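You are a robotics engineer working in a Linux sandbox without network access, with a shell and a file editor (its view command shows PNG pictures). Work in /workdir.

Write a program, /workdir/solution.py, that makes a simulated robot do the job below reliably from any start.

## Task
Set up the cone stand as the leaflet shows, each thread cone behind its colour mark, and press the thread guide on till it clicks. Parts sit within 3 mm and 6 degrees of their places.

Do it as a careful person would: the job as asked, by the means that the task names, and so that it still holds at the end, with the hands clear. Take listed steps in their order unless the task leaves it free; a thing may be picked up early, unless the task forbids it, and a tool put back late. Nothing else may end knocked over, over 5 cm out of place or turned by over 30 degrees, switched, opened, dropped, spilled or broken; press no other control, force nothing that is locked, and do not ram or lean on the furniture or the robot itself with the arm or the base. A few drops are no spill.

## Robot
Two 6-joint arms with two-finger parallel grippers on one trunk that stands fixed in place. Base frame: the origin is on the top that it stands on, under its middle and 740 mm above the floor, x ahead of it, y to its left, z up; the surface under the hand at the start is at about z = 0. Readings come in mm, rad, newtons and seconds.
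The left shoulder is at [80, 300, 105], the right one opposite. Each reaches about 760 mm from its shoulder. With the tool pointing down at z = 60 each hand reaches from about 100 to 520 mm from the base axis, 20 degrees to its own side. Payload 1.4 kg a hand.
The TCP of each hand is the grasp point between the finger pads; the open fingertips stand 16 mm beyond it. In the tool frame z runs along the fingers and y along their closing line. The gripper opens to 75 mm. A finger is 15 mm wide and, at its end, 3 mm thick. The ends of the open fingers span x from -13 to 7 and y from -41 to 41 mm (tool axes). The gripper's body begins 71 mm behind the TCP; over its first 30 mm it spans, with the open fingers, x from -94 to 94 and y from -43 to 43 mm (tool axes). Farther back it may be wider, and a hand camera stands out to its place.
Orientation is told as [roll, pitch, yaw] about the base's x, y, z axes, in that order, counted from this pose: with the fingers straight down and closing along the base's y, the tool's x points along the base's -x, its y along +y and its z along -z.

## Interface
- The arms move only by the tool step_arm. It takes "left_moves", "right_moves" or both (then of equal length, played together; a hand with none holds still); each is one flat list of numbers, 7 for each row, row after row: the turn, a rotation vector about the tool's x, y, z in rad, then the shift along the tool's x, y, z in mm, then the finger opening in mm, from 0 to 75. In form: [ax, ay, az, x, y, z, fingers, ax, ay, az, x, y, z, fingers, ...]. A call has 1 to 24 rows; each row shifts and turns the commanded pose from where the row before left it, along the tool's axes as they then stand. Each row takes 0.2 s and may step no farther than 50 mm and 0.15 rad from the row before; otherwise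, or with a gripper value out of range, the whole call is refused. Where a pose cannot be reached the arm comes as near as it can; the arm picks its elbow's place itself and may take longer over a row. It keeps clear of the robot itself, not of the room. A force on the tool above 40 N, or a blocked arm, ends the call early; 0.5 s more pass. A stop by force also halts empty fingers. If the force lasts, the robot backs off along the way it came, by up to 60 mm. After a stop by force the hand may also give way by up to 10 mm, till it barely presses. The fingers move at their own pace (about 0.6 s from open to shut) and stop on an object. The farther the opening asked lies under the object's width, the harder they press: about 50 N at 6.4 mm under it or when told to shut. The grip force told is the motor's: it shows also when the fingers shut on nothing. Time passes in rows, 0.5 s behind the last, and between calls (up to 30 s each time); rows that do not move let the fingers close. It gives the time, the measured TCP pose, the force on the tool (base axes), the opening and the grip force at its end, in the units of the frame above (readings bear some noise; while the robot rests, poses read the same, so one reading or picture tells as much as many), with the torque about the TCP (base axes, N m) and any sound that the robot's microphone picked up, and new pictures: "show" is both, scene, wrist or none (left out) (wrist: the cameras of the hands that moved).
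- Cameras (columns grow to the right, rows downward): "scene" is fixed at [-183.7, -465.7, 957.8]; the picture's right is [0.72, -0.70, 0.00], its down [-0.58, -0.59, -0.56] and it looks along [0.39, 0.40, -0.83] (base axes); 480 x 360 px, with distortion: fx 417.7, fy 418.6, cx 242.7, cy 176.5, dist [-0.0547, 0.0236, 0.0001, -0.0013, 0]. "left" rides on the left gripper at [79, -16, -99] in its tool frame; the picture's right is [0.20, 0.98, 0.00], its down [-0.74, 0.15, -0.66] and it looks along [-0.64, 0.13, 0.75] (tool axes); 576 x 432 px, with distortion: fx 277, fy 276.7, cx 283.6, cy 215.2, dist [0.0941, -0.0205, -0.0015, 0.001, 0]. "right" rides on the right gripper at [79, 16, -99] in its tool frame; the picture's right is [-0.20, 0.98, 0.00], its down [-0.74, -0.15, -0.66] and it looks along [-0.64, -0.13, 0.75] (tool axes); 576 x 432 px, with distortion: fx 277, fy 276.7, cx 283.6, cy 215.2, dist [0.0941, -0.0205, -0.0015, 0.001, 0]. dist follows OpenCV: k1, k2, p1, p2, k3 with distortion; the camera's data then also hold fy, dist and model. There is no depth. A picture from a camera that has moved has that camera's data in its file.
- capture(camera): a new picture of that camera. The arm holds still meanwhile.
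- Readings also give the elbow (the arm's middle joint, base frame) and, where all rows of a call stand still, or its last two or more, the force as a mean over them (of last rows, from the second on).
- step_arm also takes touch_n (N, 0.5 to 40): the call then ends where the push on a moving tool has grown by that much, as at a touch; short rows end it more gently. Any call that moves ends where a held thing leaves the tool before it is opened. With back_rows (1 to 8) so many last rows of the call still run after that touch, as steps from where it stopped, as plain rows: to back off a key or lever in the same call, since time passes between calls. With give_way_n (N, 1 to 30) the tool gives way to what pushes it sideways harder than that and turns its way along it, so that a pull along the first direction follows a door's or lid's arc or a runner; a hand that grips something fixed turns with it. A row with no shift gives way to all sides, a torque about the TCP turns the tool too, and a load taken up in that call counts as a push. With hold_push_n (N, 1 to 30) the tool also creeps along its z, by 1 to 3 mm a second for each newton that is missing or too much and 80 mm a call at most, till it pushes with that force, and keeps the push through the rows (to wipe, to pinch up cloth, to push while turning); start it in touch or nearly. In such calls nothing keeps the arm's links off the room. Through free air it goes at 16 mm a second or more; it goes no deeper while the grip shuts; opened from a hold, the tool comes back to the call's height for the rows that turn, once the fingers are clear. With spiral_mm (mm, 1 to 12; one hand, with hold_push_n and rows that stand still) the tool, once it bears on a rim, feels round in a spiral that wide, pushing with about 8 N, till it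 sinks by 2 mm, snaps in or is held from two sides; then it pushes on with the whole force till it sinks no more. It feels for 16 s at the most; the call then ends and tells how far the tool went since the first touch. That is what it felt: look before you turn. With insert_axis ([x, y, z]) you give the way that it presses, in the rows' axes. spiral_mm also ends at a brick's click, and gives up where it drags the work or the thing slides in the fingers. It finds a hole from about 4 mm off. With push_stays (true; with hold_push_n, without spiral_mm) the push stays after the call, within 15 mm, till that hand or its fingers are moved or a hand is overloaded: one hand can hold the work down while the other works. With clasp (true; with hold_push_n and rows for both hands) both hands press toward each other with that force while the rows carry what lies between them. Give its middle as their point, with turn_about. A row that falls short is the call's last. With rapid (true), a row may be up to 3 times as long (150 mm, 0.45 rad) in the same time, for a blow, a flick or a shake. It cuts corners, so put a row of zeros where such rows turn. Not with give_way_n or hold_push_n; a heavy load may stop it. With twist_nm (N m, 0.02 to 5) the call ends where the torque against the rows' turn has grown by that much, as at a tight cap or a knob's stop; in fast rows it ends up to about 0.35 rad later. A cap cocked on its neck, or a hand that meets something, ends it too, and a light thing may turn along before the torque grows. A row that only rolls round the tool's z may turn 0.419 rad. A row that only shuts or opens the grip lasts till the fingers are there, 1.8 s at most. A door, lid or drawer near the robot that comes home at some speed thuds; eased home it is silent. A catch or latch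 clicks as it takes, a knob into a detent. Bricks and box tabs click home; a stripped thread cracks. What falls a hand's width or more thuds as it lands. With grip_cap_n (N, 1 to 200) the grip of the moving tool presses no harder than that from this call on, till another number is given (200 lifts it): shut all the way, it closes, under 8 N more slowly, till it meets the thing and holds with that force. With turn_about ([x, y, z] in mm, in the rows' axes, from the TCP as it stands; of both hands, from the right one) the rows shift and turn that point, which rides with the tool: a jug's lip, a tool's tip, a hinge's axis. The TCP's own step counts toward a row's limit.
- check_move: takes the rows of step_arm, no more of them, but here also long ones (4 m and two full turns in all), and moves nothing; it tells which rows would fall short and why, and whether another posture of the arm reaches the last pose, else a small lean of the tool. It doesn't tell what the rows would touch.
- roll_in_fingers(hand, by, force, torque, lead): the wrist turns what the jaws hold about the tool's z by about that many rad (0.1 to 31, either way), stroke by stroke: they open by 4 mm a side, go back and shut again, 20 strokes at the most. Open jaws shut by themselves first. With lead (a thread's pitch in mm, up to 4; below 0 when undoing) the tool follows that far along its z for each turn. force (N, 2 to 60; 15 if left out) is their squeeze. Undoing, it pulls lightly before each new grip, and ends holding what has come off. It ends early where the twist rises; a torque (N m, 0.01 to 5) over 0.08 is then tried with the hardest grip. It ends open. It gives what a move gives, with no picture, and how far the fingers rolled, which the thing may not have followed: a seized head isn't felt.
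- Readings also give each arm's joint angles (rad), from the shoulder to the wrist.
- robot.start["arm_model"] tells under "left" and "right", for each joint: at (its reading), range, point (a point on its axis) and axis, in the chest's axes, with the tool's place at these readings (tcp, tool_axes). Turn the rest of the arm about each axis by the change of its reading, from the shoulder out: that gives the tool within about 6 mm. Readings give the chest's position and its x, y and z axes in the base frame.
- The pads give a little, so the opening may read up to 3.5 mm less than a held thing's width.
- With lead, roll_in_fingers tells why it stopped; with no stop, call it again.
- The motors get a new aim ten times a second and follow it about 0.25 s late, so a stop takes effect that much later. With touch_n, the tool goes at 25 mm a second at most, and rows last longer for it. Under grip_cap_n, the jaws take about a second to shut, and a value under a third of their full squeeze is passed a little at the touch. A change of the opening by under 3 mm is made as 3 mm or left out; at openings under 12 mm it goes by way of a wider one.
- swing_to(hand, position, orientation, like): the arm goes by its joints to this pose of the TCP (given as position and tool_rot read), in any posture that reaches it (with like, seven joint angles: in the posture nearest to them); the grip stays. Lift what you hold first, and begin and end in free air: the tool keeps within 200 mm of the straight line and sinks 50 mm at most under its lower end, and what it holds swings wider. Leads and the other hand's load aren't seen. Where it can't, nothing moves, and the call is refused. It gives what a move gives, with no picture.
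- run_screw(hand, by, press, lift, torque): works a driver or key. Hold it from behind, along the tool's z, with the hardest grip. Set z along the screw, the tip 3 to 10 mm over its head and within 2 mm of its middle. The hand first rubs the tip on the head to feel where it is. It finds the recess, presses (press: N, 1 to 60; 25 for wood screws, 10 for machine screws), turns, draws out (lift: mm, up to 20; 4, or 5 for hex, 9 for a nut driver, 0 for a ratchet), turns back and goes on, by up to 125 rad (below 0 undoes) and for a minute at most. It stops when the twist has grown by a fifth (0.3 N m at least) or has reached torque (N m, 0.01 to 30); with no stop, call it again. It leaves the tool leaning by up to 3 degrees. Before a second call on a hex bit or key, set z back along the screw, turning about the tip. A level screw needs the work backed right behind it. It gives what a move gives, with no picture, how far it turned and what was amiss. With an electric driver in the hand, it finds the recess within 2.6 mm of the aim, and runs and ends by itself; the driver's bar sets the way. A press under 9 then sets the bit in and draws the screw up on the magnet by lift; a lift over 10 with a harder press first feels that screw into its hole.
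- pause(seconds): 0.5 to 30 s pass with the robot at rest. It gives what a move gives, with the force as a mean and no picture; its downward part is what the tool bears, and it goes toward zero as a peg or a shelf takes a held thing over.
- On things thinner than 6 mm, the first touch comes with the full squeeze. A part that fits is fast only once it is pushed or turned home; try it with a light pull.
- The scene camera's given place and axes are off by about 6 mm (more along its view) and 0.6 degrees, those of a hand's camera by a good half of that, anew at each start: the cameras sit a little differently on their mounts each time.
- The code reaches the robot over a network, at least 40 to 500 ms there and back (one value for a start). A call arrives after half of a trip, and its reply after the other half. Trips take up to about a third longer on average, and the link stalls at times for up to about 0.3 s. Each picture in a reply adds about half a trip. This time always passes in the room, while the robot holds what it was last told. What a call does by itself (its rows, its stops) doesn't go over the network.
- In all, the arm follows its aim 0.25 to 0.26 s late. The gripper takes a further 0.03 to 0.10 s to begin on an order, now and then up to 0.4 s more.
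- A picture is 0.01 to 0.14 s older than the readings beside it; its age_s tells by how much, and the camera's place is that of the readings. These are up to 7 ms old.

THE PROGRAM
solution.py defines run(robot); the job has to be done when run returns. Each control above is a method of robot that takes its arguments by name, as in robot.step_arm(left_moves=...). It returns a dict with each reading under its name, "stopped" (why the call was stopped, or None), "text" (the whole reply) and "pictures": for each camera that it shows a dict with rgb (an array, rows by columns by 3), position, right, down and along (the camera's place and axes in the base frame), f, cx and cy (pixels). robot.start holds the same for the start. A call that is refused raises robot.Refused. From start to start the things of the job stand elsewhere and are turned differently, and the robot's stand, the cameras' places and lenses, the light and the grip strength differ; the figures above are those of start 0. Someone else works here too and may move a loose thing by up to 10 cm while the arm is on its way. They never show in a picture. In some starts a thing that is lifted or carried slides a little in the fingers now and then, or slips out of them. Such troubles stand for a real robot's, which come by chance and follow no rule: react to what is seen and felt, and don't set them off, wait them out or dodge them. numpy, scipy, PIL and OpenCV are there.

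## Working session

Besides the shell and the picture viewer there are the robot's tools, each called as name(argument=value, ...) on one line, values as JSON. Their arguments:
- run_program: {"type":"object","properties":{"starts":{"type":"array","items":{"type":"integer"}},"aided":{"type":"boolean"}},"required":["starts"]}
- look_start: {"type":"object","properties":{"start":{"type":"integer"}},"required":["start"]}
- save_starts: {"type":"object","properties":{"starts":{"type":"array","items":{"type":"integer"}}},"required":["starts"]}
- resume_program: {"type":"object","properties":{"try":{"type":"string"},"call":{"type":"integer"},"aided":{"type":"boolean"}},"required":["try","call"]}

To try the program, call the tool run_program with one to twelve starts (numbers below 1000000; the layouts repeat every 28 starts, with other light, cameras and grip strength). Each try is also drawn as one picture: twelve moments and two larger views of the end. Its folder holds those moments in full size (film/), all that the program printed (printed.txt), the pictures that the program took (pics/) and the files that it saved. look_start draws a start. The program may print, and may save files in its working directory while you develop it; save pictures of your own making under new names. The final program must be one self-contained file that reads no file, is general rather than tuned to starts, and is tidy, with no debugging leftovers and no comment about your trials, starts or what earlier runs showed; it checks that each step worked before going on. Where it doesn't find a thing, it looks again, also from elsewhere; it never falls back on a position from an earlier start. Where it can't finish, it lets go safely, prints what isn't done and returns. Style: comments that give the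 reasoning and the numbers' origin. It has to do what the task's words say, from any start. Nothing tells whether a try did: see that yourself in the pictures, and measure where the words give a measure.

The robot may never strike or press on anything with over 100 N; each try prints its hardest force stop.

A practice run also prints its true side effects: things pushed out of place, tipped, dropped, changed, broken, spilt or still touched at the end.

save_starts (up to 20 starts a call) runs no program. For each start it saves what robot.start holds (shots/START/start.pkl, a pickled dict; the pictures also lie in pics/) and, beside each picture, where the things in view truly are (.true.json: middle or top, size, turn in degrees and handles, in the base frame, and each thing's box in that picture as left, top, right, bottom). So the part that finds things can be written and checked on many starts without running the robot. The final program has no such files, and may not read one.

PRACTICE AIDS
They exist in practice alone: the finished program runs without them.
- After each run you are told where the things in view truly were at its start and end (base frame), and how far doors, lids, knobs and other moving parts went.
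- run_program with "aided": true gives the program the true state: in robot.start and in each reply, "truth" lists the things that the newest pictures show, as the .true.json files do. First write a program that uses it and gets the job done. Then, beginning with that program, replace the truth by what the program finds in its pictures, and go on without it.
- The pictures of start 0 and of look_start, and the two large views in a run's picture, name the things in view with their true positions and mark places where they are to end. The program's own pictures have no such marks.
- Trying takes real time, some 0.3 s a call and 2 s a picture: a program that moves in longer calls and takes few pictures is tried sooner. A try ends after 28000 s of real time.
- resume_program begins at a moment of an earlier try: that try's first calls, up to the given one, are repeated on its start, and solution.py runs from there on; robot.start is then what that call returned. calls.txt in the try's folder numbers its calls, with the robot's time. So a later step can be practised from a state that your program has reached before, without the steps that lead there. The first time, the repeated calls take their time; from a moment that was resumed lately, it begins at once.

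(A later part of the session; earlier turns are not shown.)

```bash
cd /workdir && cat src/a_geometry.py src/d_things.py
```

```text
"""Sets up the cone stand in the leaflet's order: felt pads, cone holders, thread cones, mast, thread guide.

The joint readings are degrees off, so the arms first calibrate themselves on what their cameras see. Things are
located by fitting their outlines to the hand cameras' pictures. Every move is planned against convex shapes of all
known things; a part that no single grip can bring to its place goes by way of the table. Before a part goes on, it
and the stand are measured in the same pictures, which cancels what is left of the arm's error.

Units are mm, rad and N. Sizes of things and of the hand were measured in pictures unless a comment says otherwise.
"""
from collections import namedtuple
from itertools import islice, permutations

import cv2
import numpy as np
from scipy.linalg import block_diag
from scipy.optimize import least_squares
from scipy.spatial import ConvexHull
from scipy.spatial.transform import Rotation

DEG = np.pi / 180
X, Y, UP = np.eye(3)
HERE = np.eye(4)


class Trouble(Exception):
    """A step did not work out as expected."""


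# ---------------------------------------------------------------- poses (4 x 4; leading axes broadcast)

def turn(vector):
    vector = np.asarray(vector, float)
    return Rotation.from_rotvec(vector.reshape(-1, 3)).as_matrix().reshape(vector.shape + (3,))


def pose(place=(0, 0, 0), matrix=np.eye(3)):
    place = np.asarray(place, float)
    result = np.zeros(np.broadcast_shapes(place.shape[:-1], matrix.shape[:-2]) + (4, 4))
    result[..., :3, :3], result[..., :3, 3], result[..., 3, 3] = matrix, place, 1
    return result


def about(axis, angle, place=(0, 0, 0)):
    return pose(place, turn(np.multiply.outer(angle, axis)))


def inverse(p):
    back = np.swapaxes(p[..., :3, :3], -1, -2)
    return pose(-(back @ p[..., :3, 3:])[..., 0], back)


def apply(p, points):
    points = np.asarray(points, float)
    if points.ndim == 1:
        return p[..., :3, :3] @ points + p[..., :3, 3]
    return points @ np.swapaxes(p[..., :3, :3], -1, -2) + p[..., None, :3, 3]


def shifted(p, by):
    return pose(p[..., :3, 3] + by, p[..., :3, :3])


def nudged(p, step):
    """The pose moved by step = (turn, shift), both along its own axes."""
    return p @ pose(step[..., 3:], turn(step[..., :3]))


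def step_between(a, b):
    """The step with nudged(a, step) == b."""
    d = inverse(a) @ b
    vector = Rotation.from_matrix(d[..., :3, :3].reshape(-1, 3, 3)).as_rotvec()
    return np.concatenate([vector.reshape(d.shape[:-2] + (3,)), d[..., :3, 3]], -1)


def between(a, b, count):
    """`count` poses on the straight way from a to b, the last being b."""
    return nudged(a, np.outer(np.arange(1, count + 1) / count, step_between(a, b)))


def where(p):
    return p[..., :3, 3]


def yaw_of(p):
    return np.arctan2(p[..., 1, 0], p[..., 0, 0])


def lean_of(p):
    return np.arccos(np.clip(p[..., 2, 2], -1, 1))


def norm(v):
    return np.sqrt((v * v).sum(-1))


def unit(v):
    return v / np.maximum(norm(v), 1e-9)[..., None]


def spread(degrees, mm):
    """Covariance of a step, from the standard deviations of its turn and shift."""
    return np.diag(np.r_[np.ones(3) * degrees * DEG, np.ones(3) * mm] ** 2)


def carried(offset):
    """Turns a step of a pose p into the same motion as a step of p @ offset."""
    back = offset[:3, :3].T
    return np.block([[back, np.zeros((3, 3))], [back @ np.cross(np.eye(3), offset[:3, 3]).T, back]])


def circle(count):
    return np.arange(count) * 2 * np.pi / count


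def grid(*axes):
    return np.stack(np.meshgrid(*axes, indexing="ij"), -1).reshape(-1, len(axes)).astype(float)


# ---------------------------------------------------------------- convex solids (as sets of corner points)

def block(width, depth, *heights):
    return grid((-width / 2, width / 2), (-depth / 2, depth / 2), heights)


def lathe(*profile, count=32):
    """Rings about z; the profile lists (radius, height)."""
    a = circle(count)
    return np.vstack([np.c_[r * np.cos(a), r * np.sin(a), np.full(count, z)] for r, z in profile])


def rounded(width, depth, radius, *heights):
    ring = apply(about(UP, np.pi / 32), lathe(*[(radius, z) for z in heights]))
    ring[:, :2] += np.sign(ring[:, :2]) * (width / 2 - radius, depth / 2 - radius)
    return ring


def along_x(points):
    return points[:, [2, 0, 1]]


# The widest gap between two convex solids along any direction is a lower bound of their distance. These directions
# (the six axes first) are some 10 degrees apart, which gives away a few mm at most.
COMPASS = np.vstack([np.eye(3), -np.eye(3)] + [lathe((np.cos(e), np.sin(e)), count=int(48 * np.cos(e)))
                                               for e in np.arange(-80, 81, 10) * DEG]).astype(np.float32)
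FAR = 45.0     # gaps wider than this are all alike


class Obstacles:
    """Convex solids; those in `grown` count as 12 mm larger all round."""

    def __init__(self, solids, grown=()):
        self.extent = np.array([(s @ COMPASS.T).max(0) for s in (*solids, *grown)], np.float32)
        self.extent[len(solids):] += 12

    def gap(self, bodies):
        """The least gap to any of the bodies, for each of their poses; a body is [pose, corner, xyz]."""
        least = np.full(len(bodies[0]), FAR, np.float32)
        for body in bodies:
            body = body.astype(np.float32)
            rough = (np.c_[body.min(1), -body.max(1)][:, None] - self.extent[:, :6]).max(2)
            n, m = np.nonzero(rough < least[:, None])
            rows, index = np.unique(n, return_inverse=True)
            near = np.full((len(rows), len(COMPASS)), np.inf, np.float32)
            for corner in body[rows].swapaxes(0, 1):
                np.minimum(near, corner @ COMPASS.T, out=near)
            np.minimum.at(least, n, (near[index] - self.extent[m]).max(1))
        return least


# ---------------------------------------------------------------- the things (origin: middle of the underside)

DARK = (-1, -1, -1)
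SIDE_TILTS = (-120, -105, -90, -75, -60, -45, -30, 60, 75, 90, 105, 120)      # of grips for a part that has fallen over


class Kind:
    """What all things of one kind share.

    `solids` are kept clear of; the first `flat` of them are supports that lie on the table and hide nothing.
    `cores` have the kind's `look` and `holes` don't; they serve to find it, in steps of `pitch` mm.
    `outlines` serve to measure it. `stances` are the ways in which it may rest, at about one of the `levels`.
    `turns` map it onto itself. `lookalikes` don't, but give it much the same outline; each comes with the share of
    its outline by which it must fit better, to make up for being less likely.
    """

    def __init__(self, name, look, solids, outlines, cores=None, holes=(), flat=0, stances=(HERE,), levels=(0,),
                 turns=1, lookalikes=(), pitch=4.0):
        self.name, self.look, self.solids, self.outlines, self.levels = name, look, solids, outlines, levels
        self.cores, self.holes, self.flat, self.pitch = solids[:1] if cores is None else cores, holes, flat, pitch
        self.stances, self.turns, self.round = np.array(stances), about(UP, circle(turns)), turns > 4
        self.lookalikes = lookalikes
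        self.faces = [np.unique(ConvexHull(s).equations.round(3), axis=0) for s in solids[flat:]]
        corners = np.vstack(self.cores)
        self.middle = (corners.min(0) + corners.max(0)) / 2
        self.radius = norm(np.vstack(solids) - self.middle).max()

    def screens(self, view, place, others):
        """What may hide this thing's outlines: its own solids (shrunk by 1 mm) and others near the line of sight."""
        result = [(faces + (0, 0, 0, 1.0), place, False) for faces in self.faces]
        sight = apply(place, self.middle) - where(view.camera)
        for kind, other in others:
            to = apply(other, kind.middle) - where(view.camera)
            if norm(unit(to) - unit(sight)) < 1.2 * (kind.radius / norm(to) + self.radius / norm(sight)):
                result += [(faces - (0, 0, 0, 1.5), other, kind.look == self.look == "dark") for faces in kind.faces]
        return result

    def headed(self, stance):
        """A stance in all the headings that look different: 15 degrees apart, or 5 if a core is long."""
        poses = about(UP, circle(24 if np.ptp(np.vstack(self.cores), axis=0).max() < 120 else 72)) @ stance
        alike = [k for k, p in enumerate(poses) if k and norm(step_between(p, stance @ self.turns)[:, :3]).min() < 0.01]
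        return poses[:min(alike, default=None)]

    def nearest(self, place, other):
        """Of the poses that look like `place`, the one that is turned least from `other`."""
        if self.round:
            return place @ about(UP, yaw_of(inverse(place) @ other))
        alike = place @ self.turns
        return alike[norm(step_between(alike, other)[:, :3]).argmin()]


class Grip:
    """A way to hold a part: the tool's pose in the part's axes, and the part's width between the fingers."""

    def __init__(self, spot, tool, touch, width, cost=0.0):
        self.tool = pose(spot) @ tool @ pose(np.negative(touch))     # `touch`, in tool axes, meets the part's `spot`
        self.width, self.cost = width, cost


class Part(Kind):
    """A kind of thing that the robot handles.

    `depth`: how far it slides onto its seat. `squeeze`: the grip force. `play`: how much wider the fingers open.
    `shut` is the opening asked for in a grip, and `held` the part's shape then. `steep`: how much a flat hand harms.
    """

    def __init__(self, *args, grips, depth, squeeze, play, steep=1.0, levels=(5,), **options):
        super().__init__(*args, levels=levels, **options)
        self.depth, self.squeeze, self.play, self.steep, self.shut, self.held = depth, squeeze, play, steep, 0, self
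        tools = np.array([g.tool for g in grips])
        gaps = Obstacles(self.solids).gap([apply(tools, s) for s in palm_solids(1) + palm_solids(-1)])
        self.grips = [g for g, gap in zip(grips, gaps) if gap > 3]


def lying(angle, height, length):
    """The stance of a round part on its side."""
    return about(Y, angle * DEG, (0, 0, height)) @ pose((0, 0, -length / 2))


def slanted(height, touch, width, tilts, yaw=0.0, cost=0.0):
    return [Grip(height * UP, aimed(yaw, t * DEG), touch, width, cost) for t in tilts]


def pad():
    """The fingertips' lowest corner stays 2 mm over the pad's underside, and 2.5 mm to the side of its middle.

    Felt gives way in the grip and turns oval; 10 mm of that make some 4 N, which is ample for a few grams.
    """
    grips = [Grip((-2.5, 0, 2), aimed(0, t * DEG), FINGERTIP, 59) for t in (5, 12, 18, 24, 30, 36)]
    solid, rim = lathe((29.5, 0), (29.5, 8), count=24), lathe((29.5, 0.7), (29.5, 7.3))
    part = Part("felt pad", "dark", [solid], [Outline(rim, DARK, greyer=1.5)], turns=24, levels=(15, 4), grips=grips,
                depth=72, squeeze=12, play=10)
    part.shut = 49
    oval = (1, part.shut / 59, 1)
    part.held = Kind(part.name, "dark", [solid * oval], turns=24,
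                     outlines=[Outline(rim * oval, DARK, greyer=1.5), Outline(lathe((3.5, 8)) * oval, DARK, 2, facing=UP)])
    return part


def holder():
    """Its eight fins make a ragged outline, which therefore counts less than its round foot and bore."""
    whole = lathe((18, 0), (18, 2.5), (14.2, 36), (12, 42))
    outlines = [Outline(whole, DARK, keep=lambda p, eye: p[:, 2] < 4, greyer=2),
                Outline(whole, DARK, 0.5, keep=lambda p, eye: p[:, 2] >= 4, greyer=2),
                Outline(lathe((3.27, 42.7)), DARK, facing=UP), Outline(lathe((3.27, 0)), DARK, facing=-UP)]
    # The last ones keep the camera and palm just off the table both where it lies and where it stands, either end up.
    grips = slanted(22, (1, 0, 9), 32, (0, 10, 18, 25, 32, 40, 48, *SIDE_TILTS))
    grips += slanted(30, (1, 0, 10), 31, (55,), cost=0.5) + slanted(20, (1, 0, 9), 32, (-135,))
    return Part("cone holder", "dark", [lathe((18, 0), (14.5, 36), (12.3, 42), count=16)], outlines, turns=24,
                stances=(HERE, lying(95, 16, 42)), lookalikes=[(about(X, np.pi, 42 * UP), 0.1)],
                grips=grips, depth=64, squeeze=30, play=16)


THREADS = {"yellow": (0.5, 0.5, -1), "green": (-1, 1, 0), "red": (1, -1, 0), "blue": (-1, 0, 1)}    # their tones


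def cone(colour):
    thread = ((27, 7.5), (20.8, 89.2), (19.6, 95))
    outlines = [Outline(lathe(*thread), THREADS[colour], keep=lambda p, eye: p[:, 2] < 92),
                Outline(lathe((9.8, 106)), DARK, facing=UP),
                Outline(lathe((14.15, 95), (12.1, 106)), (0, 0, 1), keep=lambda p, eye: p[:, 2] > 96)]
    solids = [lathe((27, 0), *thread, count=16), lathe((14.15, 95), (12.1, 106), count=12)]
    grips = slanted(74, (1, 0, 8), 44, (-45, -30, 0, 10, 18, 25, 32, 40, 48)) + slanted(66, (1, 0, 9), 45, (14, 20), cost=0.5)
    grips += slanted(55, (1, 0, 8), 47, (45, *SIDE_TILTS), cost=0.5)
    return Part(colour + " thread cone", colour, solids, outlines, cores=[lathe(*thread, count=16)], turns=24,
                stances=(HERE, lying(94.3, 23.5, 106)), pitch=5.5, grips=grips, depth=64, squeeze=40, play=14)


MAST_LENGTH, MAST_SIDES = 196.0, (14, 8)


def mast():
    """Both ends are chamfered and look alike, but the guide clicks only on the one that was uppermost in the tray."""
    bar = block(*MAST_SIDES, 0, MAST_LENGTH)
    outlines = [Outline(np.vstack([block(14, 8, 2, MAST_LENGTH - 2), block(12, 6, 0, MAST_LENGTH)]), EITHER)]
    outlines += [Outline(block(14, 0, 2, MAST_LENGTH - 2) + 4 * side, EITHER, 2, facing=side, mirror=True) for side in (Y, -Y)]
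    grips, stances = [], []
    for yaw, (width, depth) in ((np.pi / 2, MAST_SIDES), (0, MAST_SIDES[::-1])):
        for height, cost in ((183, 0), (165, 0.02), (135, 0.1)):
            grips += slanted(height, (0, 0, 6), width, (10, 20, 30, 40, 50, 60, 75, 90), yaw, cost)
        # It may lie on either face. Then the fingertips' lowest corner comes within 1 mm of the table.
        stances.append(about(Y, np.pi / 2, (-MAST_LENGTH / 2, 0, depth / 2)) @ about(UP, -yaw))
        grips += [Grip(apply(about(UP, yaw), (depth / 2 - 1, 0, height)), aimed(yaw, t * DEG), (7 if t > 90 else -5.1, 0, 16),
                       width, 0.6) for height in (184, 160, 130, 98, 66, 36, 12) for t in (53, 60, 68, 78, 90, 105, 120, 132)]
    return Part("mast", "metal", [bar], outlines, turns=2, pitch=3.0, grips=grips, depth=28, squeeze=40, play=18, steep=0.2,
                stances=stances, levels=(4, 18), lookalikes=[(about(UP, np.pi / 2), 0)])


HUB_TOP, ROD_HEIGHT = 26.5, 21.6


def guide():
    """It is held by its rod, beside the hub: so the hand may lean any way, as it must to reach the mast's top."""
    hub, height = block(23.5, 19.45, 0, HUB_TOP), ROD_HEIGHT
    rods = [along_x(lathe((2, a), (2, b), count=8)) + height * UP for a, b in ((-140, -70), (-70, -12), (12, 70), (70, 140))]
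    eyelets = [block(12, 3, 9, 20) + u * X for u in SPINDLES]
    rod = along_x(lathe((2.2, -140), (2.2, 140), count=12)) + height * UP
    outlines = [Outline(hub, DARK, greyer=1.5), Outline(rod, EITHER, keep=lambda p, eye: np.abs(p[:, 0]) > 16, greyer=3)]
    leans = np.array([12, 24, 36, 48, 60, 75, 90])
    grips = [Grip((25, 0, height), about(X, lean * DEG) @ aimed(0, tilt * DEG), (1, 0, 10), 4,
                  max(0, abs(lean) - 45) / 30 + tilt / 100) for lean in (*-leans, 0, *leans) for tilt in (0, 16, 30)]
    # For a mast that is too near one arm and too far from the other: a grip between the eyelets, pointing at the hub.
    grips += [Grip((-95, 0, height), about(X, lean * DEG) @ aimed(0, 50 * DEG), (1, 0, 10), 4, 2.5) for lean in range(-60, 61, 20)]
    # Upside down, its rod is too near the table, so it is taken by the hub. The last tilt can lay it on its side.
    grips += slanted(10, (1, 0, 11), 19.5, (-150, -170)) + slanted(8, (1, 0, 13), 23.5, (-150, -170, 138), np.pi / 2)
    rolls = about(X, circle(4), HUB_TOP / 2 * UP) @ pose(-HUB_TOP / 2 * UP)      # only the rod's place tells them apart
    return Part("thread guide", "dark", [hub] + rods + eyelets, outlines, turns=2, pitch=3.0, grips=grips, depth=18,
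                squeeze=50, play=12, steep=0, stances=(HERE, shifted(rolls[1], -3.5 * UP), rolls[2]),
                lookalikes=[(roll, 0.02) for roll in rolls[1:]])


SPINDLES = (-132, -54, 54, 132)       # along the base's x; the colour marks lie on their -y side
PLATE_TOP, SOCKET_TOP, SPINDLE_TOP = 12.0, 39.6, 84.0


def marks():
    return [block(31.8, 10.85, PLATE_TOP) + (u, -38.4, 0) for u in SPINDLES]


def base(colours=None):
    """Each mark shows best in the channel that its colour lacks; until the colours are read, all channels count."""
    plate, socket = rounded(343.4, 95.6, 16.4, 2.6, 11.3), block(23.55, 19.5, PLATE_TOP, SOCKET_TOP)
    spindles = [lathe((3, PLATE_TOP), (3, 81), (1.3, SPINDLE_TOP), count=12) + u * X for u in SPINDLES]
    lacks = {"yellow": (0, 0, -1), "green": (-1, 0, 0), "red": (0, -1, 0), "blue": (-1, 0, 0)}
    outlines = [Outline(plate, (-0.4, 0, 1), 0.7, keep=lambda p, eye: p[:, 2] > 10.5),
                Outline(rounded(343.7, 95.25, 16.4, 3.1, 11.6), (-0.7, 0, 1), 0.2, keep=lambda p, eye: p[:, 2] < 5),
                Outline(socket, DARK), Outline(block(14.2, 8.2, SOCKET_TOP), DARK, facing=UP)]
    outlines += [Outline(m, lacks[colours[k]] if colours else DARK) for k, m in enumerate(marks())]
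    outlines += [Outline(s, EITHER, 0.3) for s in spindles]
    return Kind("base", "pale", [block(344, 96, 0, PLATE_TOP), socket] + spindles, outlines, [plate],
                [socket] + marks(), flat=1, pitch=6.0)


BOARD_TOP = 8.0


def board(name, width, depth, pegs, turns):
    """A wooden tray. The edges of its top are the ones to see: on the far side as outline, on the near side as ridge."""
    slab = block(width, depth, 0, BOARD_TOP)
    outlines = [Outline(block(width, depth, BOARD_TOP + 0.3), (0, 1, 0))]
    return Kind(name, "timber", [slab] + pegs, outlines, flat=1, turns=turns, pitch=7.0)


# The pad tray has a 3 x 3 grid of places, 76 mm apart: four pads on pedestals, four bare pegs, the mast's socket.
PAD_PLACES = np.array([(-76, -76, 15), (0, -76, 15), (76, -76, 15), (-76, 0, 15)], float)
BARE_PEGS = np.array([(0, 0, 0), (76, 0, 0), (-76, 76, 0), (0, 76, 0)], float)
MAST_PLACE = np.array([76, 76, BOARD_TOP])


def tray():
    pegs = [lathe((2.7, BOARD_TOP), (2.7, 25), count=8) + (x, y, 0) for x, y, _ in (*PAD_PLACES, *BARE_PEGS)]
    return board("pad tray", 224, 224, pegs + [block(24, 20, 0, 26) + MAST_PLACE], 1)


def full_tray():
    """The tray with its pads on: their pattern is easy to find, and it tells which way round the tray lies."""
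    pads = [PAD.outlines[0].points + p for p in PAD_PLACES]
    solids = TRAY.solids[:1] + [PAD.solids[0] + p for p in PAD_PLACES] + [MAST.solids[0] + MAST_PLACE]
    return Kind("pad tray", "dark", solids, TRAY.outlines + [Outline(p, DARK, greyer=1.5) for p in pads], pads, flat=1, pitch=8.0)


def leaflet():
    """An A3 sheet that leans back by 27 degrees; the origin is the middle of its lower edge."""
    sheet = np.array([(x, y, z) for x, z in ((0, 0), (134, 265)) for y in (-210, 210)], float)
    lower = np.minimum(sheet, (50.6, 999, 100))
    return Kind("leaflet", "pale", [np.vstack([sheet, sheet[:2] + 193 * X])],
                [Outline(sheet, (-0.5, 0, 1), keep=lambda p, eye: p[:, 2] < 60)], [lower], pitch=12.0)


PAD, HOLDER, MAST, GUIDE = pad(), holder(), mast(), guide()
CONES = {colour: cone(colour) for colour in THREADS}
TRAY = tray()
FULL_TRAY, LEAFLET = full_tray(), leaflet()
CONE_TRAY = board("cone tray", 190, 190, [], 4)
REST = board("guide rest", 90, 56, [block(14, 8, BOARD_TOP, 27)], 2)
```

```bash
cd /workdir && cat src/f_seeing.py
```

```text
# ---------------------------------------------------------------- seeing

def fingers_kind(opening):
    """The fingers' outlines; farther back than these, the real fingers are rounded."""
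    solids = finger_solids(opening)
    keeps = (lambda p, eye: p[:, 2] > -10.4,
             lambda p, eye: (p[:, 2] < -11.8) & (p[:, 2] > np.where(p[:, 0] < -5, -24, -38)))
    return Kind("fingers", "dark", solids, [Outline(s, DARK, keep=keeps[k % 2]) for k, s in enumerate(solids)])


def levelled(place):
    return about(UP, yaw_of(place), where(place))


class Calibration:
    """Finds the arms' errors from sightings of things that stand on the table, all seen from several postures."""

    def __init__(self, arms):
        self.arms, self.sightings, self.cuts, self.cost = arms, [], set(), 0.0

    def add(self, view, landmark, seen):
        """A landmark that someone has moved shows as a jump in the misfit; its sightings are then cut in two."""
        weight = np.linalg.cholesky(np.linalg.inv(seen.doubt + spread((0.12, 0.12, 1e4 if seen.kind.round else 0.12), 0.6))).T
        self.sightings.append((view.arm, view.reading, landmark, inverse(view.camera) @ seen.place, weight))
        best = self.solve(self.cuts)
        if best[0] > self.cost + 30:
            options = [self.solve(self.cuts | {k}) for k, s in enumerate(self.sightings) if s[2] is landmark]
            best = min([(best[0] - 15, *best[1:])] + options[1:], key=lambda option: option[0])
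        self.cost, self.cuts, errors, places = best
        for arm, values in zip(self.arms, errors):
            arm.errors = values
        for (_, _, thing, _, _), place in zip(self.sightings, places):
            thing.place = place

    def solve(self, cuts):
        arms, readings, landmarks, seen, weights = zip(*self.sightings)
        readings, seen, weights = np.array(readings), np.array(seen), np.array(weights)
        keys = [(id(mark), sum(c <= k and landmarks[c] is mark for c in cuts)) for k, mark in enumerate(landmarks)]
        firsts = [keys.index(key) for key in dict.fromkeys(keys)]
        index = np.array([firsts.index(keys.index(key)) for key in keys])
        mine = [np.array([a is arm for a in arms]) for arm in self.arms]
        # A tray or the base lies flat on the table; a cone stands on its tray or, less likely, beside it.
        sizes = np.array([(1e-4, 1e-4, 1, 100, 100, 0.2) if landmarks[k].kind.flat else (0.01, 0.01, 1, 100, 100, 2)
                          for k in firsts])

        def believed(errors):
            cameras = np.empty_like(seen)
            for arm, rows, values in zip(self.arms, mine, errors):
                if rows.any():
                    cameras[rows] = arm.true_camera(readings[rows], values)
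            return cameras @ seen

        guesses = levelled(believed([arm.errors for arm in self.arms])[firsts])
        guesses[:, 2, 3] = [0 if landmarks[k].kind.flat else BOARD_TOP for k in firsts]
        split = 2 * len(ERROR_SIZES)

        def unpack(x):
            return x[:split].reshape(2, -1) * ERROR_SIZES, nudged(guesses, x[split:].reshape(-1, 6) * sizes)[index]

        def misfit(x):
            errors, places = unpack(x)
            return np.r_[(weights @ step_between(believed(errors), places)[..., None]).ravel(), x]

        start = np.r_[np.ravel([arm.errors / ERROR_SIZES for arm in self.arms]), np.zeros(sizes.size)]
        result = least_squares(misfit, start, loss="soft_l1", f_scale=3, x_scale="jac", ftol=1e-3, max_nfev=20)
        return (result.cost, cuts, *unpack(result.x))


UNKNOWN_HEIGHT = 120.0      # the cones' tops; only the mast and the leaflet are taller
TABLE = ((60, 640), (-780, 480))      # x and y of what the hands can reach on it


class Eyes:
    """Takes pictures and keeps the scene's things in line with them."""

    def __init__(self, robot, scene):
        self.robot, self.scene = robot, scene
        self.postures = {arm: [] for arm in scene.arms}      # from where each arm has looked round lately

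    def measure_mount(self, arm, picture):
        """The camera sits some 3 mm off its given place; the fingers in its picture show where."""
        fingers, = fit([View(picture, arm.given_mount)], [Thing(fingers_kind(arm.width), HERE, spread(0.3, 3.6))],
                       reaches=(14, 10, 7, 5, 3, 2))
        if fingers.support > arm.mount_support:
            arm.mount, arm.mount_support = inverse(fingers.place) @ arm.given_mount, fingers.support

    def picture(self, arm):
        picture = self.robot.capture(camera=arm.side)["pictures"][arm.side]
        arm.reading = camera_of(picture) @ inverse(arm.given_mount)
        if arm.mount_support < 0.85 and arm.width > 70:
            self.measure_mount(arm, picture)
        self.scene.update()
        view, other = View(picture, arm.camera), self.scene.other(arm)
        view.arm, view.reading = arm, arm.reading
        view.blot(view.free, [b[0] for b in arm.bodies(arm.q[None], loaded=False)[:5]], 4)
        view.blot(view.free, [b[0] for b in other.bodies(other.q[None], loaded=False)], 3)
        return view

    def travel(self, arm, goal):
        """Moves an arm to these joint angles if there is a clear way."""
        path = self.scene.way(arm, goal)
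        if path is not None:
            arm.follow(path)
        return path is not None

    def go_to_see(self, arm, point, distance, **wishes):
        """Brings an arm's camera before a point; tells whether that could be done."""
        return any(self.travel(arm, goal) for goal in islice(self.scene.viewpoints(arm, point, distance, **wishes), 3))

    def look_round(self, arm, point, count):
        """Up to `count` views of the things round a point, each from a new posture."""
        near = [t for t in self.scene.things if norm((where(t.place) - point)[:2]) < 100]
        for _ in range(0 if arm.load else count):
            self.park(self.scene.other(arm))
            if self.go_to_see(arm, point, 260, seen=self.postures[arm], through=near):
                self.postures[arm] = self.postures[arm][-7:] + [arm.q]
                view = self.picture(arm)
                view.blot(view.free, [s for a in self.scene.arms if a.load for s in a.load.solids()], 6)
                yield view

    def park(self, arm):
        """Folds an arm up at its own side, high over the trays. An arm with a load stays where it is."""
        tool = about(UP, arm.sign * 50 * DEG, arm.chain.foot) @ shifted(aimed(0, 32 * DEG), (190, 0, 225))
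        if not arm.load and norm(arm.angles_for(tool) - arm.q) > 0.1:
            self.travel(arm, arm.angles_for(tool))

    @staticmethod
    def candidates(views, kind, stances, known=(), area=TABLE):
        """Rough poses of a kind, best first; what the `known` things of the same look cover does not count."""
        greys = {"dark": ("dark",), "metal": ("dark", "pale", "metal"), "pale": ("pale",)}.get(kind.look, (kind.look,))
        alike = [s for t in known if t.kind.look in greys for s in t.solids()]
        images = [view.blot(view.likeness(kind.look), alike, 2) for view in views]
        spots = grid(*(np.arange(*ends, kind.pitch) for ends in area), (0,))
        for thing in (t for t in known if t.kind is LEAFLET):      # its edge and its drawings would pass for parts
            spots = spots[Obstacles(thing.solids()).gap([spots[:, None] + 15 * UP]) > 20]
        if len(kind.cores) == 1 and not kind.flat:     # the look of its middle rules out most spots
            centres = spots + apply(stances, kind.middle).mean(0)
            votes = np.array([view.lookup(image, view.local(centres)) / norm(view.local(centres)) ** 2
                              for view, image in zip(views, images)])
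            likely, blotted = votes.sum(0) > 0.1 * np.abs(votes).sum(0), ~votes.any(0)
            spots = spots[likely | blotted if kind is MAST else likely]       # the mast may lie across the base
        return sweep(views, images, kind, stances, spots, (10 if kind is GUIDE else 50) * DEG)    # its hub tells no heading

    def sight(self, view, kind, last=None):
        """A landmark in a single view whose camera may be degrees and centimetres off."""
        if last is None:
            stances = kind.headed(HERE)
            middle, reach = where(view.camera) + 240 * unit(view.camera[:3, 2] * (1, 1, 0)), 230
        else:          # 100 mm for someone's doing, and some more for the arm's error
            stances = about(UP, yaw_of(last) + np.arange(-30, 31, 5) * DEG)[:1 if kind.round else None]
            middle, reach = where(last), 130
        guesses = self.candidates([view], kind, shifted(stances, BOARD_TOP * kind.round * UP),
                                  area=middle[:2, None] + (-reach, reach))
        found = [fit([view], [Thing(kind, guess, spread(4, 20))], reaches=(16, 11, 7, 5, 3, 2, 2))[0]
                 for guess in islice(guesses, 4)]
        best = max(found, key=lambda t: t.count * t.support, default=None)
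        return best if best and best.support > 0.66 and best.count > (30 if kind.round else 70) else None

    def survey(self):
        """Finds the base, the pad tray and the cones, and calibrates both arms on them; returns the views."""
        scene, (left, right) = self.scene, self.scene.arms
        scene.floor, scene.things = UNKNOWN_HEIGHT, []
        calibration, landmarks, views = Calibration(scene.arms), {}, []
        plain, cones = base(), list(CONES.values())

        def study(view, kinds):
            views.append(view)
            for kind in kinds:
                view.camera = view.arm.camera
                found = self.sight(view, kind, landmarks[kind].place if kind in landmarks else None)
                if found:
                    if kind not in landmarks:
                        landmarks[kind] = Thing(kind, found.place)
                        scene.things.append(landmarks[kind])
                    calibration.add(view, landmarks[kind], found)

        def middle(kinds):
            return np.mean([apply(landmarks[k].place, k.middle) for k in kinds if k in landmarks], 0)

        for arm, kinds, heading in ((left, [FULL_TRAY], -15), (right, cones, -30), (right, [plain], 40)):
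            for aside, radius in ((0, 130), (-28, 130), (28, 130), (0, 210), (-45, 190), (45, 190)):
                if not all(kind in landmarks for kind in kinds):
                    if self.travel(arm, arm.angles_for(arm.drawn_in((heading + aside) * DEG, radius))):
                        study(self.picture(arm), kinds)
            if not any(kind in landmarks for kind in kinds):
                raise Trouble(f"the {kinds[0].name} is not to be seen")
        # The table stands in a corner, whose right wall is 235 mm or more past the middle of the cones. Till the
        # leaflet is found, a wider one is taken to stand close behind the base.
        scene.walls = [block(3000, 200, 0, 1000) + (middle(cones)[1] - 210 - 100) * Y,
                       LEAFLET.solids[0] * (1, 1.5, 1) + middle([plain]) + 140 * X]
        for arm, kinds, count in ((right, [plain], 4), (right, cones, 3), (right, [FULL_TRAY], 1), (left, [plain], 4),
                                  (left, [FULL_TRAY], 4)):
            for view in self.look_round(arm, middle(kinds), count):
                study(view, kinds)
        for view in views:
            view.camera = view.arm.true_camera(view.reading, view.arm.errors)
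        scene.stand, tray = landmarks[plain], landmarks[FULL_TRAY]
        tray.kind = TRAY
        scene.things += [Thing(PAD, tray.place @ pose(p)) for p in PAD_PLACES] + [Thing(MAST, tray.place @ pose(MAST_PLACE))]
        return views

    def read_marks(self, views):
        """The colours of the base's marks, in the order of the spindles."""
        spots = apply(self.scene.stand.place, np.array([m.mean(0) for m in marks()]))
        likes = {colour: sum(v.lookup(v.likeness(colour), v.local(spots)) for v in views) for colour in CONES}
        return max(permutations(CONES), key=lambda order: sum(likes[colour][k] for k, colour in enumerate(order)))

    @staticmethod
    def refine(views, kind, guess, others, leaning=False):
        """Fits one thing in the views that show it best; if that looks promising, its lookalikes are tried as well.

        A part may also be `leaning` on a tray's edge, by more than a fit finds from an upright guess.
        """
        doubt = spread(10, 6) if isinstance(kind, Part) else spread((0.2, 0.2, 4), (8, 8, 0.7))
        lookalikes = kind.lookalikes
        if kind is MAST:      # it mirrors the wood, but it either stands in a socket or lies on a face
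            doubt, lookalikes = (spread(0.7, 2), ()) if lean_of(guess) < 10 * DEG else (spread((10, 10, 0.7), 6), lookalikes)
        chosen = [views[k] for k in clearest(views, apply(guess, np.vstack(kind.cores)), 3)] or views[-1:]
        leans = pose(kind.middle) @ about(lathe((1, 0), count=6), 20 * DEG) @ pose(-kind.middle)
        found = []
        for twist, handicap in [(HERE, 0), *lookalikes, *((lean, 0.08) for lean in leans if leaning)]:
            if not found or found[0][1].support > 0.38:
                thing, = fit(chosen, [Thing(kind, guess @ twist, doubt)], others, reaches=(10, 10, 7, 4, 3, 2))
                found.append((thing.support - handicap, thing))
        return max(found, key=lambda pair: pair[0])[1]

    def detect(self, views, kind, number, known, area=TABLE, stances=None):
        """Up to `number` things of a kind that the views show, besides the `known` things."""
        found, leads = [], 30 if kind in (GUIDE, MAST) else 6 + 2 * number       # thin things give many false leads

        def offer(thing, enough):
            """False fits have up to half of their outline met, true ones mostly over three quarters."""
            middle = apply(thing.place, kind.middle)
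            apart = all(norm(middle - apply(t.place, t.kind.middle)) > 22 for t in known + found if t.kind.look == kind.look)
            possible = apart and np.vstack(thing.solids())[:, 2].min() > -12
            if len(found) < number and possible and thing.support > enough and thing.count > (100 if kind is MAST else 35):
                found.append(thing)

        for group in stances or [shifted(kind.headed(s), z * UP) for s in kind.stances for z in kind.levels]:
            tried = []
            for guess in islice(self.candidates(views, kind, group, known + found, area), leads):
                tried.append(self.refine(views, kind, guess, known + found))
                offer(tried[-1], 0.8)
                if len(found) == number:
                    return found
            for thing in sorted(tried, key=lambda t: -t.support)[:2 * number]:
                offer(self.refine(views, kind, thing.place, known + found, kind.round), 0.6)
            if len(found) == number:
                break
        return found

    def find_fallen(self, views, kind, number):
        """Loose parts, wherever they lie. The mast lands on its foot and topples from there, which tells its ends apart."""
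        if kind is not MAST:
            return self.detect(views, kind, number, self.scene.loose())
        foot = self.scene.mast_foot
        found = self.detect(views, MAST, 1, self.scene.loose(), foot[:2, None] + (-240, 240))
        for thing in found:
            ways = thing.place, thing.place @ about(X, np.pi, MAST_LENGTH * UP)
            thing.place = min(ways, key=lambda place: norm((where(place) - foot)[:2]))
        return found

    def fills(self, views, thing):
        """Whether a thing's look fills its outline; that tells more than edges do where dark stands on dark."""
        others = [s for t in self.scene.loose() if t not in (thing, self.scene.stand) for s in t.solids()]
        hits = []
        for view in views:
            inside = cv2.erode(1 - view.blot(np.ones_like(view.free), thing.solids()[:1], 1), np.ones((7, 7), np.uint8))
            hits += list(view.likeness(thing.kind.look)[view.blot(inside & view.free, others, 1) > 0] > -0.5)
        return len(hits) < 60 or np.mean(hits) > 0.55

    def confirm(self, views, thing):
        """Whether a thing is still there, which holds unless near views show otherwise. Its pose is kept up."""
        kind = thing.kind
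        views = [v for v in views if norm(apply(thing.place, kind.middle) - where(v.camera)) < 380 + kind.radius]
        if not views or (thing.seat is not None and kind is HOLDER):
            return self.fills(views, thing)
        found = self.refine(views, kind, thing.place, [t for t in self.scene.loose() if t is not thing])
        if found.shown > 30 and not found.convincing:
            return False
        if found.shown > 30 and thing.seat is None:
            thing.place = found.place
        self.scene.update()
        return thing.seat is None or found.shown <= 30 or norm(where(found.place) - where(thing.place)) < 9

    def take_stock(self, views, doubted):
        """Brings the scene in line with these views. Returns the missing kinds of part, and the base if it is missing.

        Mounted parts can't get away, so only those in `doubted` are checked.
        """
        scene, missing = self.scene, []

        def seek(kind, near, stances=None, without=None):
            known = [t for t in scene.loose() if t is not without and not (without is scene.stand and t.seat is not None)]
            return self.detect(views, kind, 1, known, np.asarray(near)[:2, None] + (-130, 130), stances)

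        for thing in [t for t in scene.loose() if not isinstance(t.kind, Part)]:     # faint things stay as known if not found
            if not self.confirm(views, thing):
                headings = about(UP, yaw_of(thing.place) + np.arange(-45, 46, 5) * DEG)
                found = seek(thing.kind, where(thing.place), [headings], thing)
                thing.place = found[0].place if found else thing.place
                missing += [thing.kind] * (thing is scene.stand and not found)
                scene.update()
        socket = scene.of(TRAY)[0].place @ pose(MAST_PLACE)
        for thing in [t for t in scene.loose() if isinstance(t.kind, Part) and (t.seat is None or t in doubted)]:
            if thing.kind is MAST and scene.mast_in_tray:      # too faint against the wood to be ruled out by pictures
                thing.place = socket
            elif not self.confirm(views, thing):
                scene.things.remove(thing)
        aloft = {MAST: [socket, scene.stand.place @ pose(PLATE_TOP * UP)],
                 GUIDE: [t.place @ pose((MAST_LENGTH - GUIDE.depth) * UP) for t in scene.of(MAST) if t.seat is not None]}
        for kind in (PAD, HOLDER, *CONES.values(), GUIDE, MAST):
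            number = (len(SPINDLES) if kind in (PAD, HOLDER) else 1) - len(scene.of(kind))
            if number:
                found = [self.refine(views, kind, place, scene.loose()) for place in aloft.get(kind, ())]
                found = [t for t in found if t.support > 0.75 and t.count > 35][:1] or self.find_fallen(views, kind, number)
                scene.things += found
                missing += [kind] * (len(found) < number)
        for kind, parts in ((CONE_TRAY, list(CONES.values())), (REST, [GUIDE])):
            places = [where(t.place) for t in scene.things if t.kind in parts]
            if places and not scene.of(kind):
                scene.things += seek(kind, np.mean(places, 0))
        if not scene.of(LEAFLET):
            scene.things += seek(LEAFLET, where(scene.stand.place) + 230 * X, [about(UP, np.arange(-40, 41, 5) * DEG)])
        if scene.of(LEAFLET):
            del scene.walls[1:]
        return missing

    def search(self, spots, views=(), doubted=()):
        """Looks round these spots and takes stock; while something is missing, it looks farther afield."""
        scene, views, missing = self.scene, list(views), list(CONES.values())
        for stage in range(4):
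            scene.floor = UNKNOWN_HEIGHT if set(missing) & set(CONES.values()) else 55.0     # a holder on a tray
            for arm in scene.arms:
                for spot in spots:
                    views += self.look_round(arm, spot, int(arm.sign * spot[1] > -180) + int(arm.sign * spot[1] > -40))
            before = scene.loose()
            missing = self.take_stock(views, doubted) if views else missing
            if not missing:
                break
            if stage == 0:      # where they were, or where their like are kept
                homes = [TRAY if kind in (PAD, HOLDER, MAST) else REST if kind is GUIDE else CONE_TRAY for kind in missing]
                spots = [*spots[-1:], *(where(t.place) for t in before if t not in scene.things or t.kind in homes)][:4]
            else:
                spots = grid([(400,), (180,), ()][stage - 1], np.arange(-520, 400, 180), (20,))
        scene.floor = 55.0 if missing else 30.0
        scene.stand_found = scene.stand.kind not in missing
        if not scene.stand_found:
            raise Trouble("the base is not to be seen")

    @staticmethod
    def expected(thing, arm):
        """A thing as a fit's first guess. In a hand it is free mainly to pivot about the closing line, and to slide."""
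        if not arm:
            return Thing(thing.kind, thing.place, spread(1 if thing.kind is MAST else 4, 3))
        to_part = carried(inverse(arm.grip.tool))
        doubt = spread((0.5, 1.2, 0.7) if thing.kind is MAST else (3, 4, 2), (2, 0.8, 2))
        return Thing(thing.kind.held, thing.place, to_part @ doubt @ to_part.T)

    @staticmethod
    def slipped(views, arm, guess, others):
        """The best fit for a load that has swung between the fingertips or slid down, sought in steps of 8 and 12 mm.

        The guide may also have rolled about its rod. Small slips are likelier than large ones.
        """
        pivot = arm.tool @ pose(PINCH)
        spare = np.vstack(guess.solids())[:, 2].max() - where(pivot)[2]      # it can slide till its top leaves the fingers
        slips = grid(np.arange(-48, 49, 8), np.arange(0, max(25, spare), 12))
        places = pivot @ about(Y, slips[:, 0] / guess.kind.radius) @ inverse(pivot) @ guess.place
        trials = list(zip(shifted(places, -slips[:, 1:] * UP), slips.clip(-24, 24) ** 2 @ (1e-4, 2e-4)))
        if guess.kind is GUIDE:
            rolls = about(X, np.arange(-90, 91, 15) * DEG, ROD_HEIGHT * UP) @ pose(-ROD_HEIGHT * UP)
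            trials += [(guess.place @ roll, 0.03) for roll in rolls]
        found = [(fit(views, [Thing(guess.kind, place, 2 * guess.doubt)], others, (14, 7, 3, 2), 2)[0], handicap)
                 for place, handicap in trials]
        return max(found, key=lambda pair: pair[0].count / (pair[0].shown + 5) - pair[1])[0]

    def measure(self, views, thing, with_stand=False):
        """Refits a thing that should be about where it is believed to be, and the stand if asked; returns the fit."""
        scene = self.scene
        scene.update()
        arm = next((arm for arm in scene.arms if arm.load is thing), None)
        members = [t for t in scene.assembly() if with_stand and t is not thing]
        others = [t for t in scene.things if t is not thing and t not in members]
        # A cone has nearly 2 mm of play on its holder, the mast next to none in its socket.
        stand = [Thing(t.kind, t.place, spread(0.7, 3) if t is scene.stand else spread(0.1, 0.2) if t.kind is MAST
                       else spread(0.3, (1.2, 1.2, 0.4)), t.seat) for t in members]
        guess, reaches = self.expected(thing, arm), (22, 10, 5, 3, 2, 2)
        found = fit(views, stand + [guess], others, reaches, 2)
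        if arm and found[-1].support < 0.6:
            guess.place = self.slipped(views, arm, guess, others + found[:-1]).place
            again = fit(views, stand + [guess], others, reaches[1:], 1)
            found = again if again[-1].support > max(found[-1].support + 0.15, 0.67) else found
        if with_stand:
            scene.stand_found = found[0].convincing or found[0].shown < 30
            if not scene.stand_found:
                raise Trouble("the base is not where it was")
            scene.stand.place = found[0].place
        if not (found[-1].convincing or (arm and found[-1].support > 0.4)):       # the fingers feel that a load is there
            raise Trouble(f"the {thing.kind.name} is not where it was")
        thing.place = found[-1].place
        if arm:
            arm.grip = Grip(0 * UP, inverse(thing.place) @ arm.tool, 0 * UP, arm.grip.width)
        scene.update()
        return found[-1]
```

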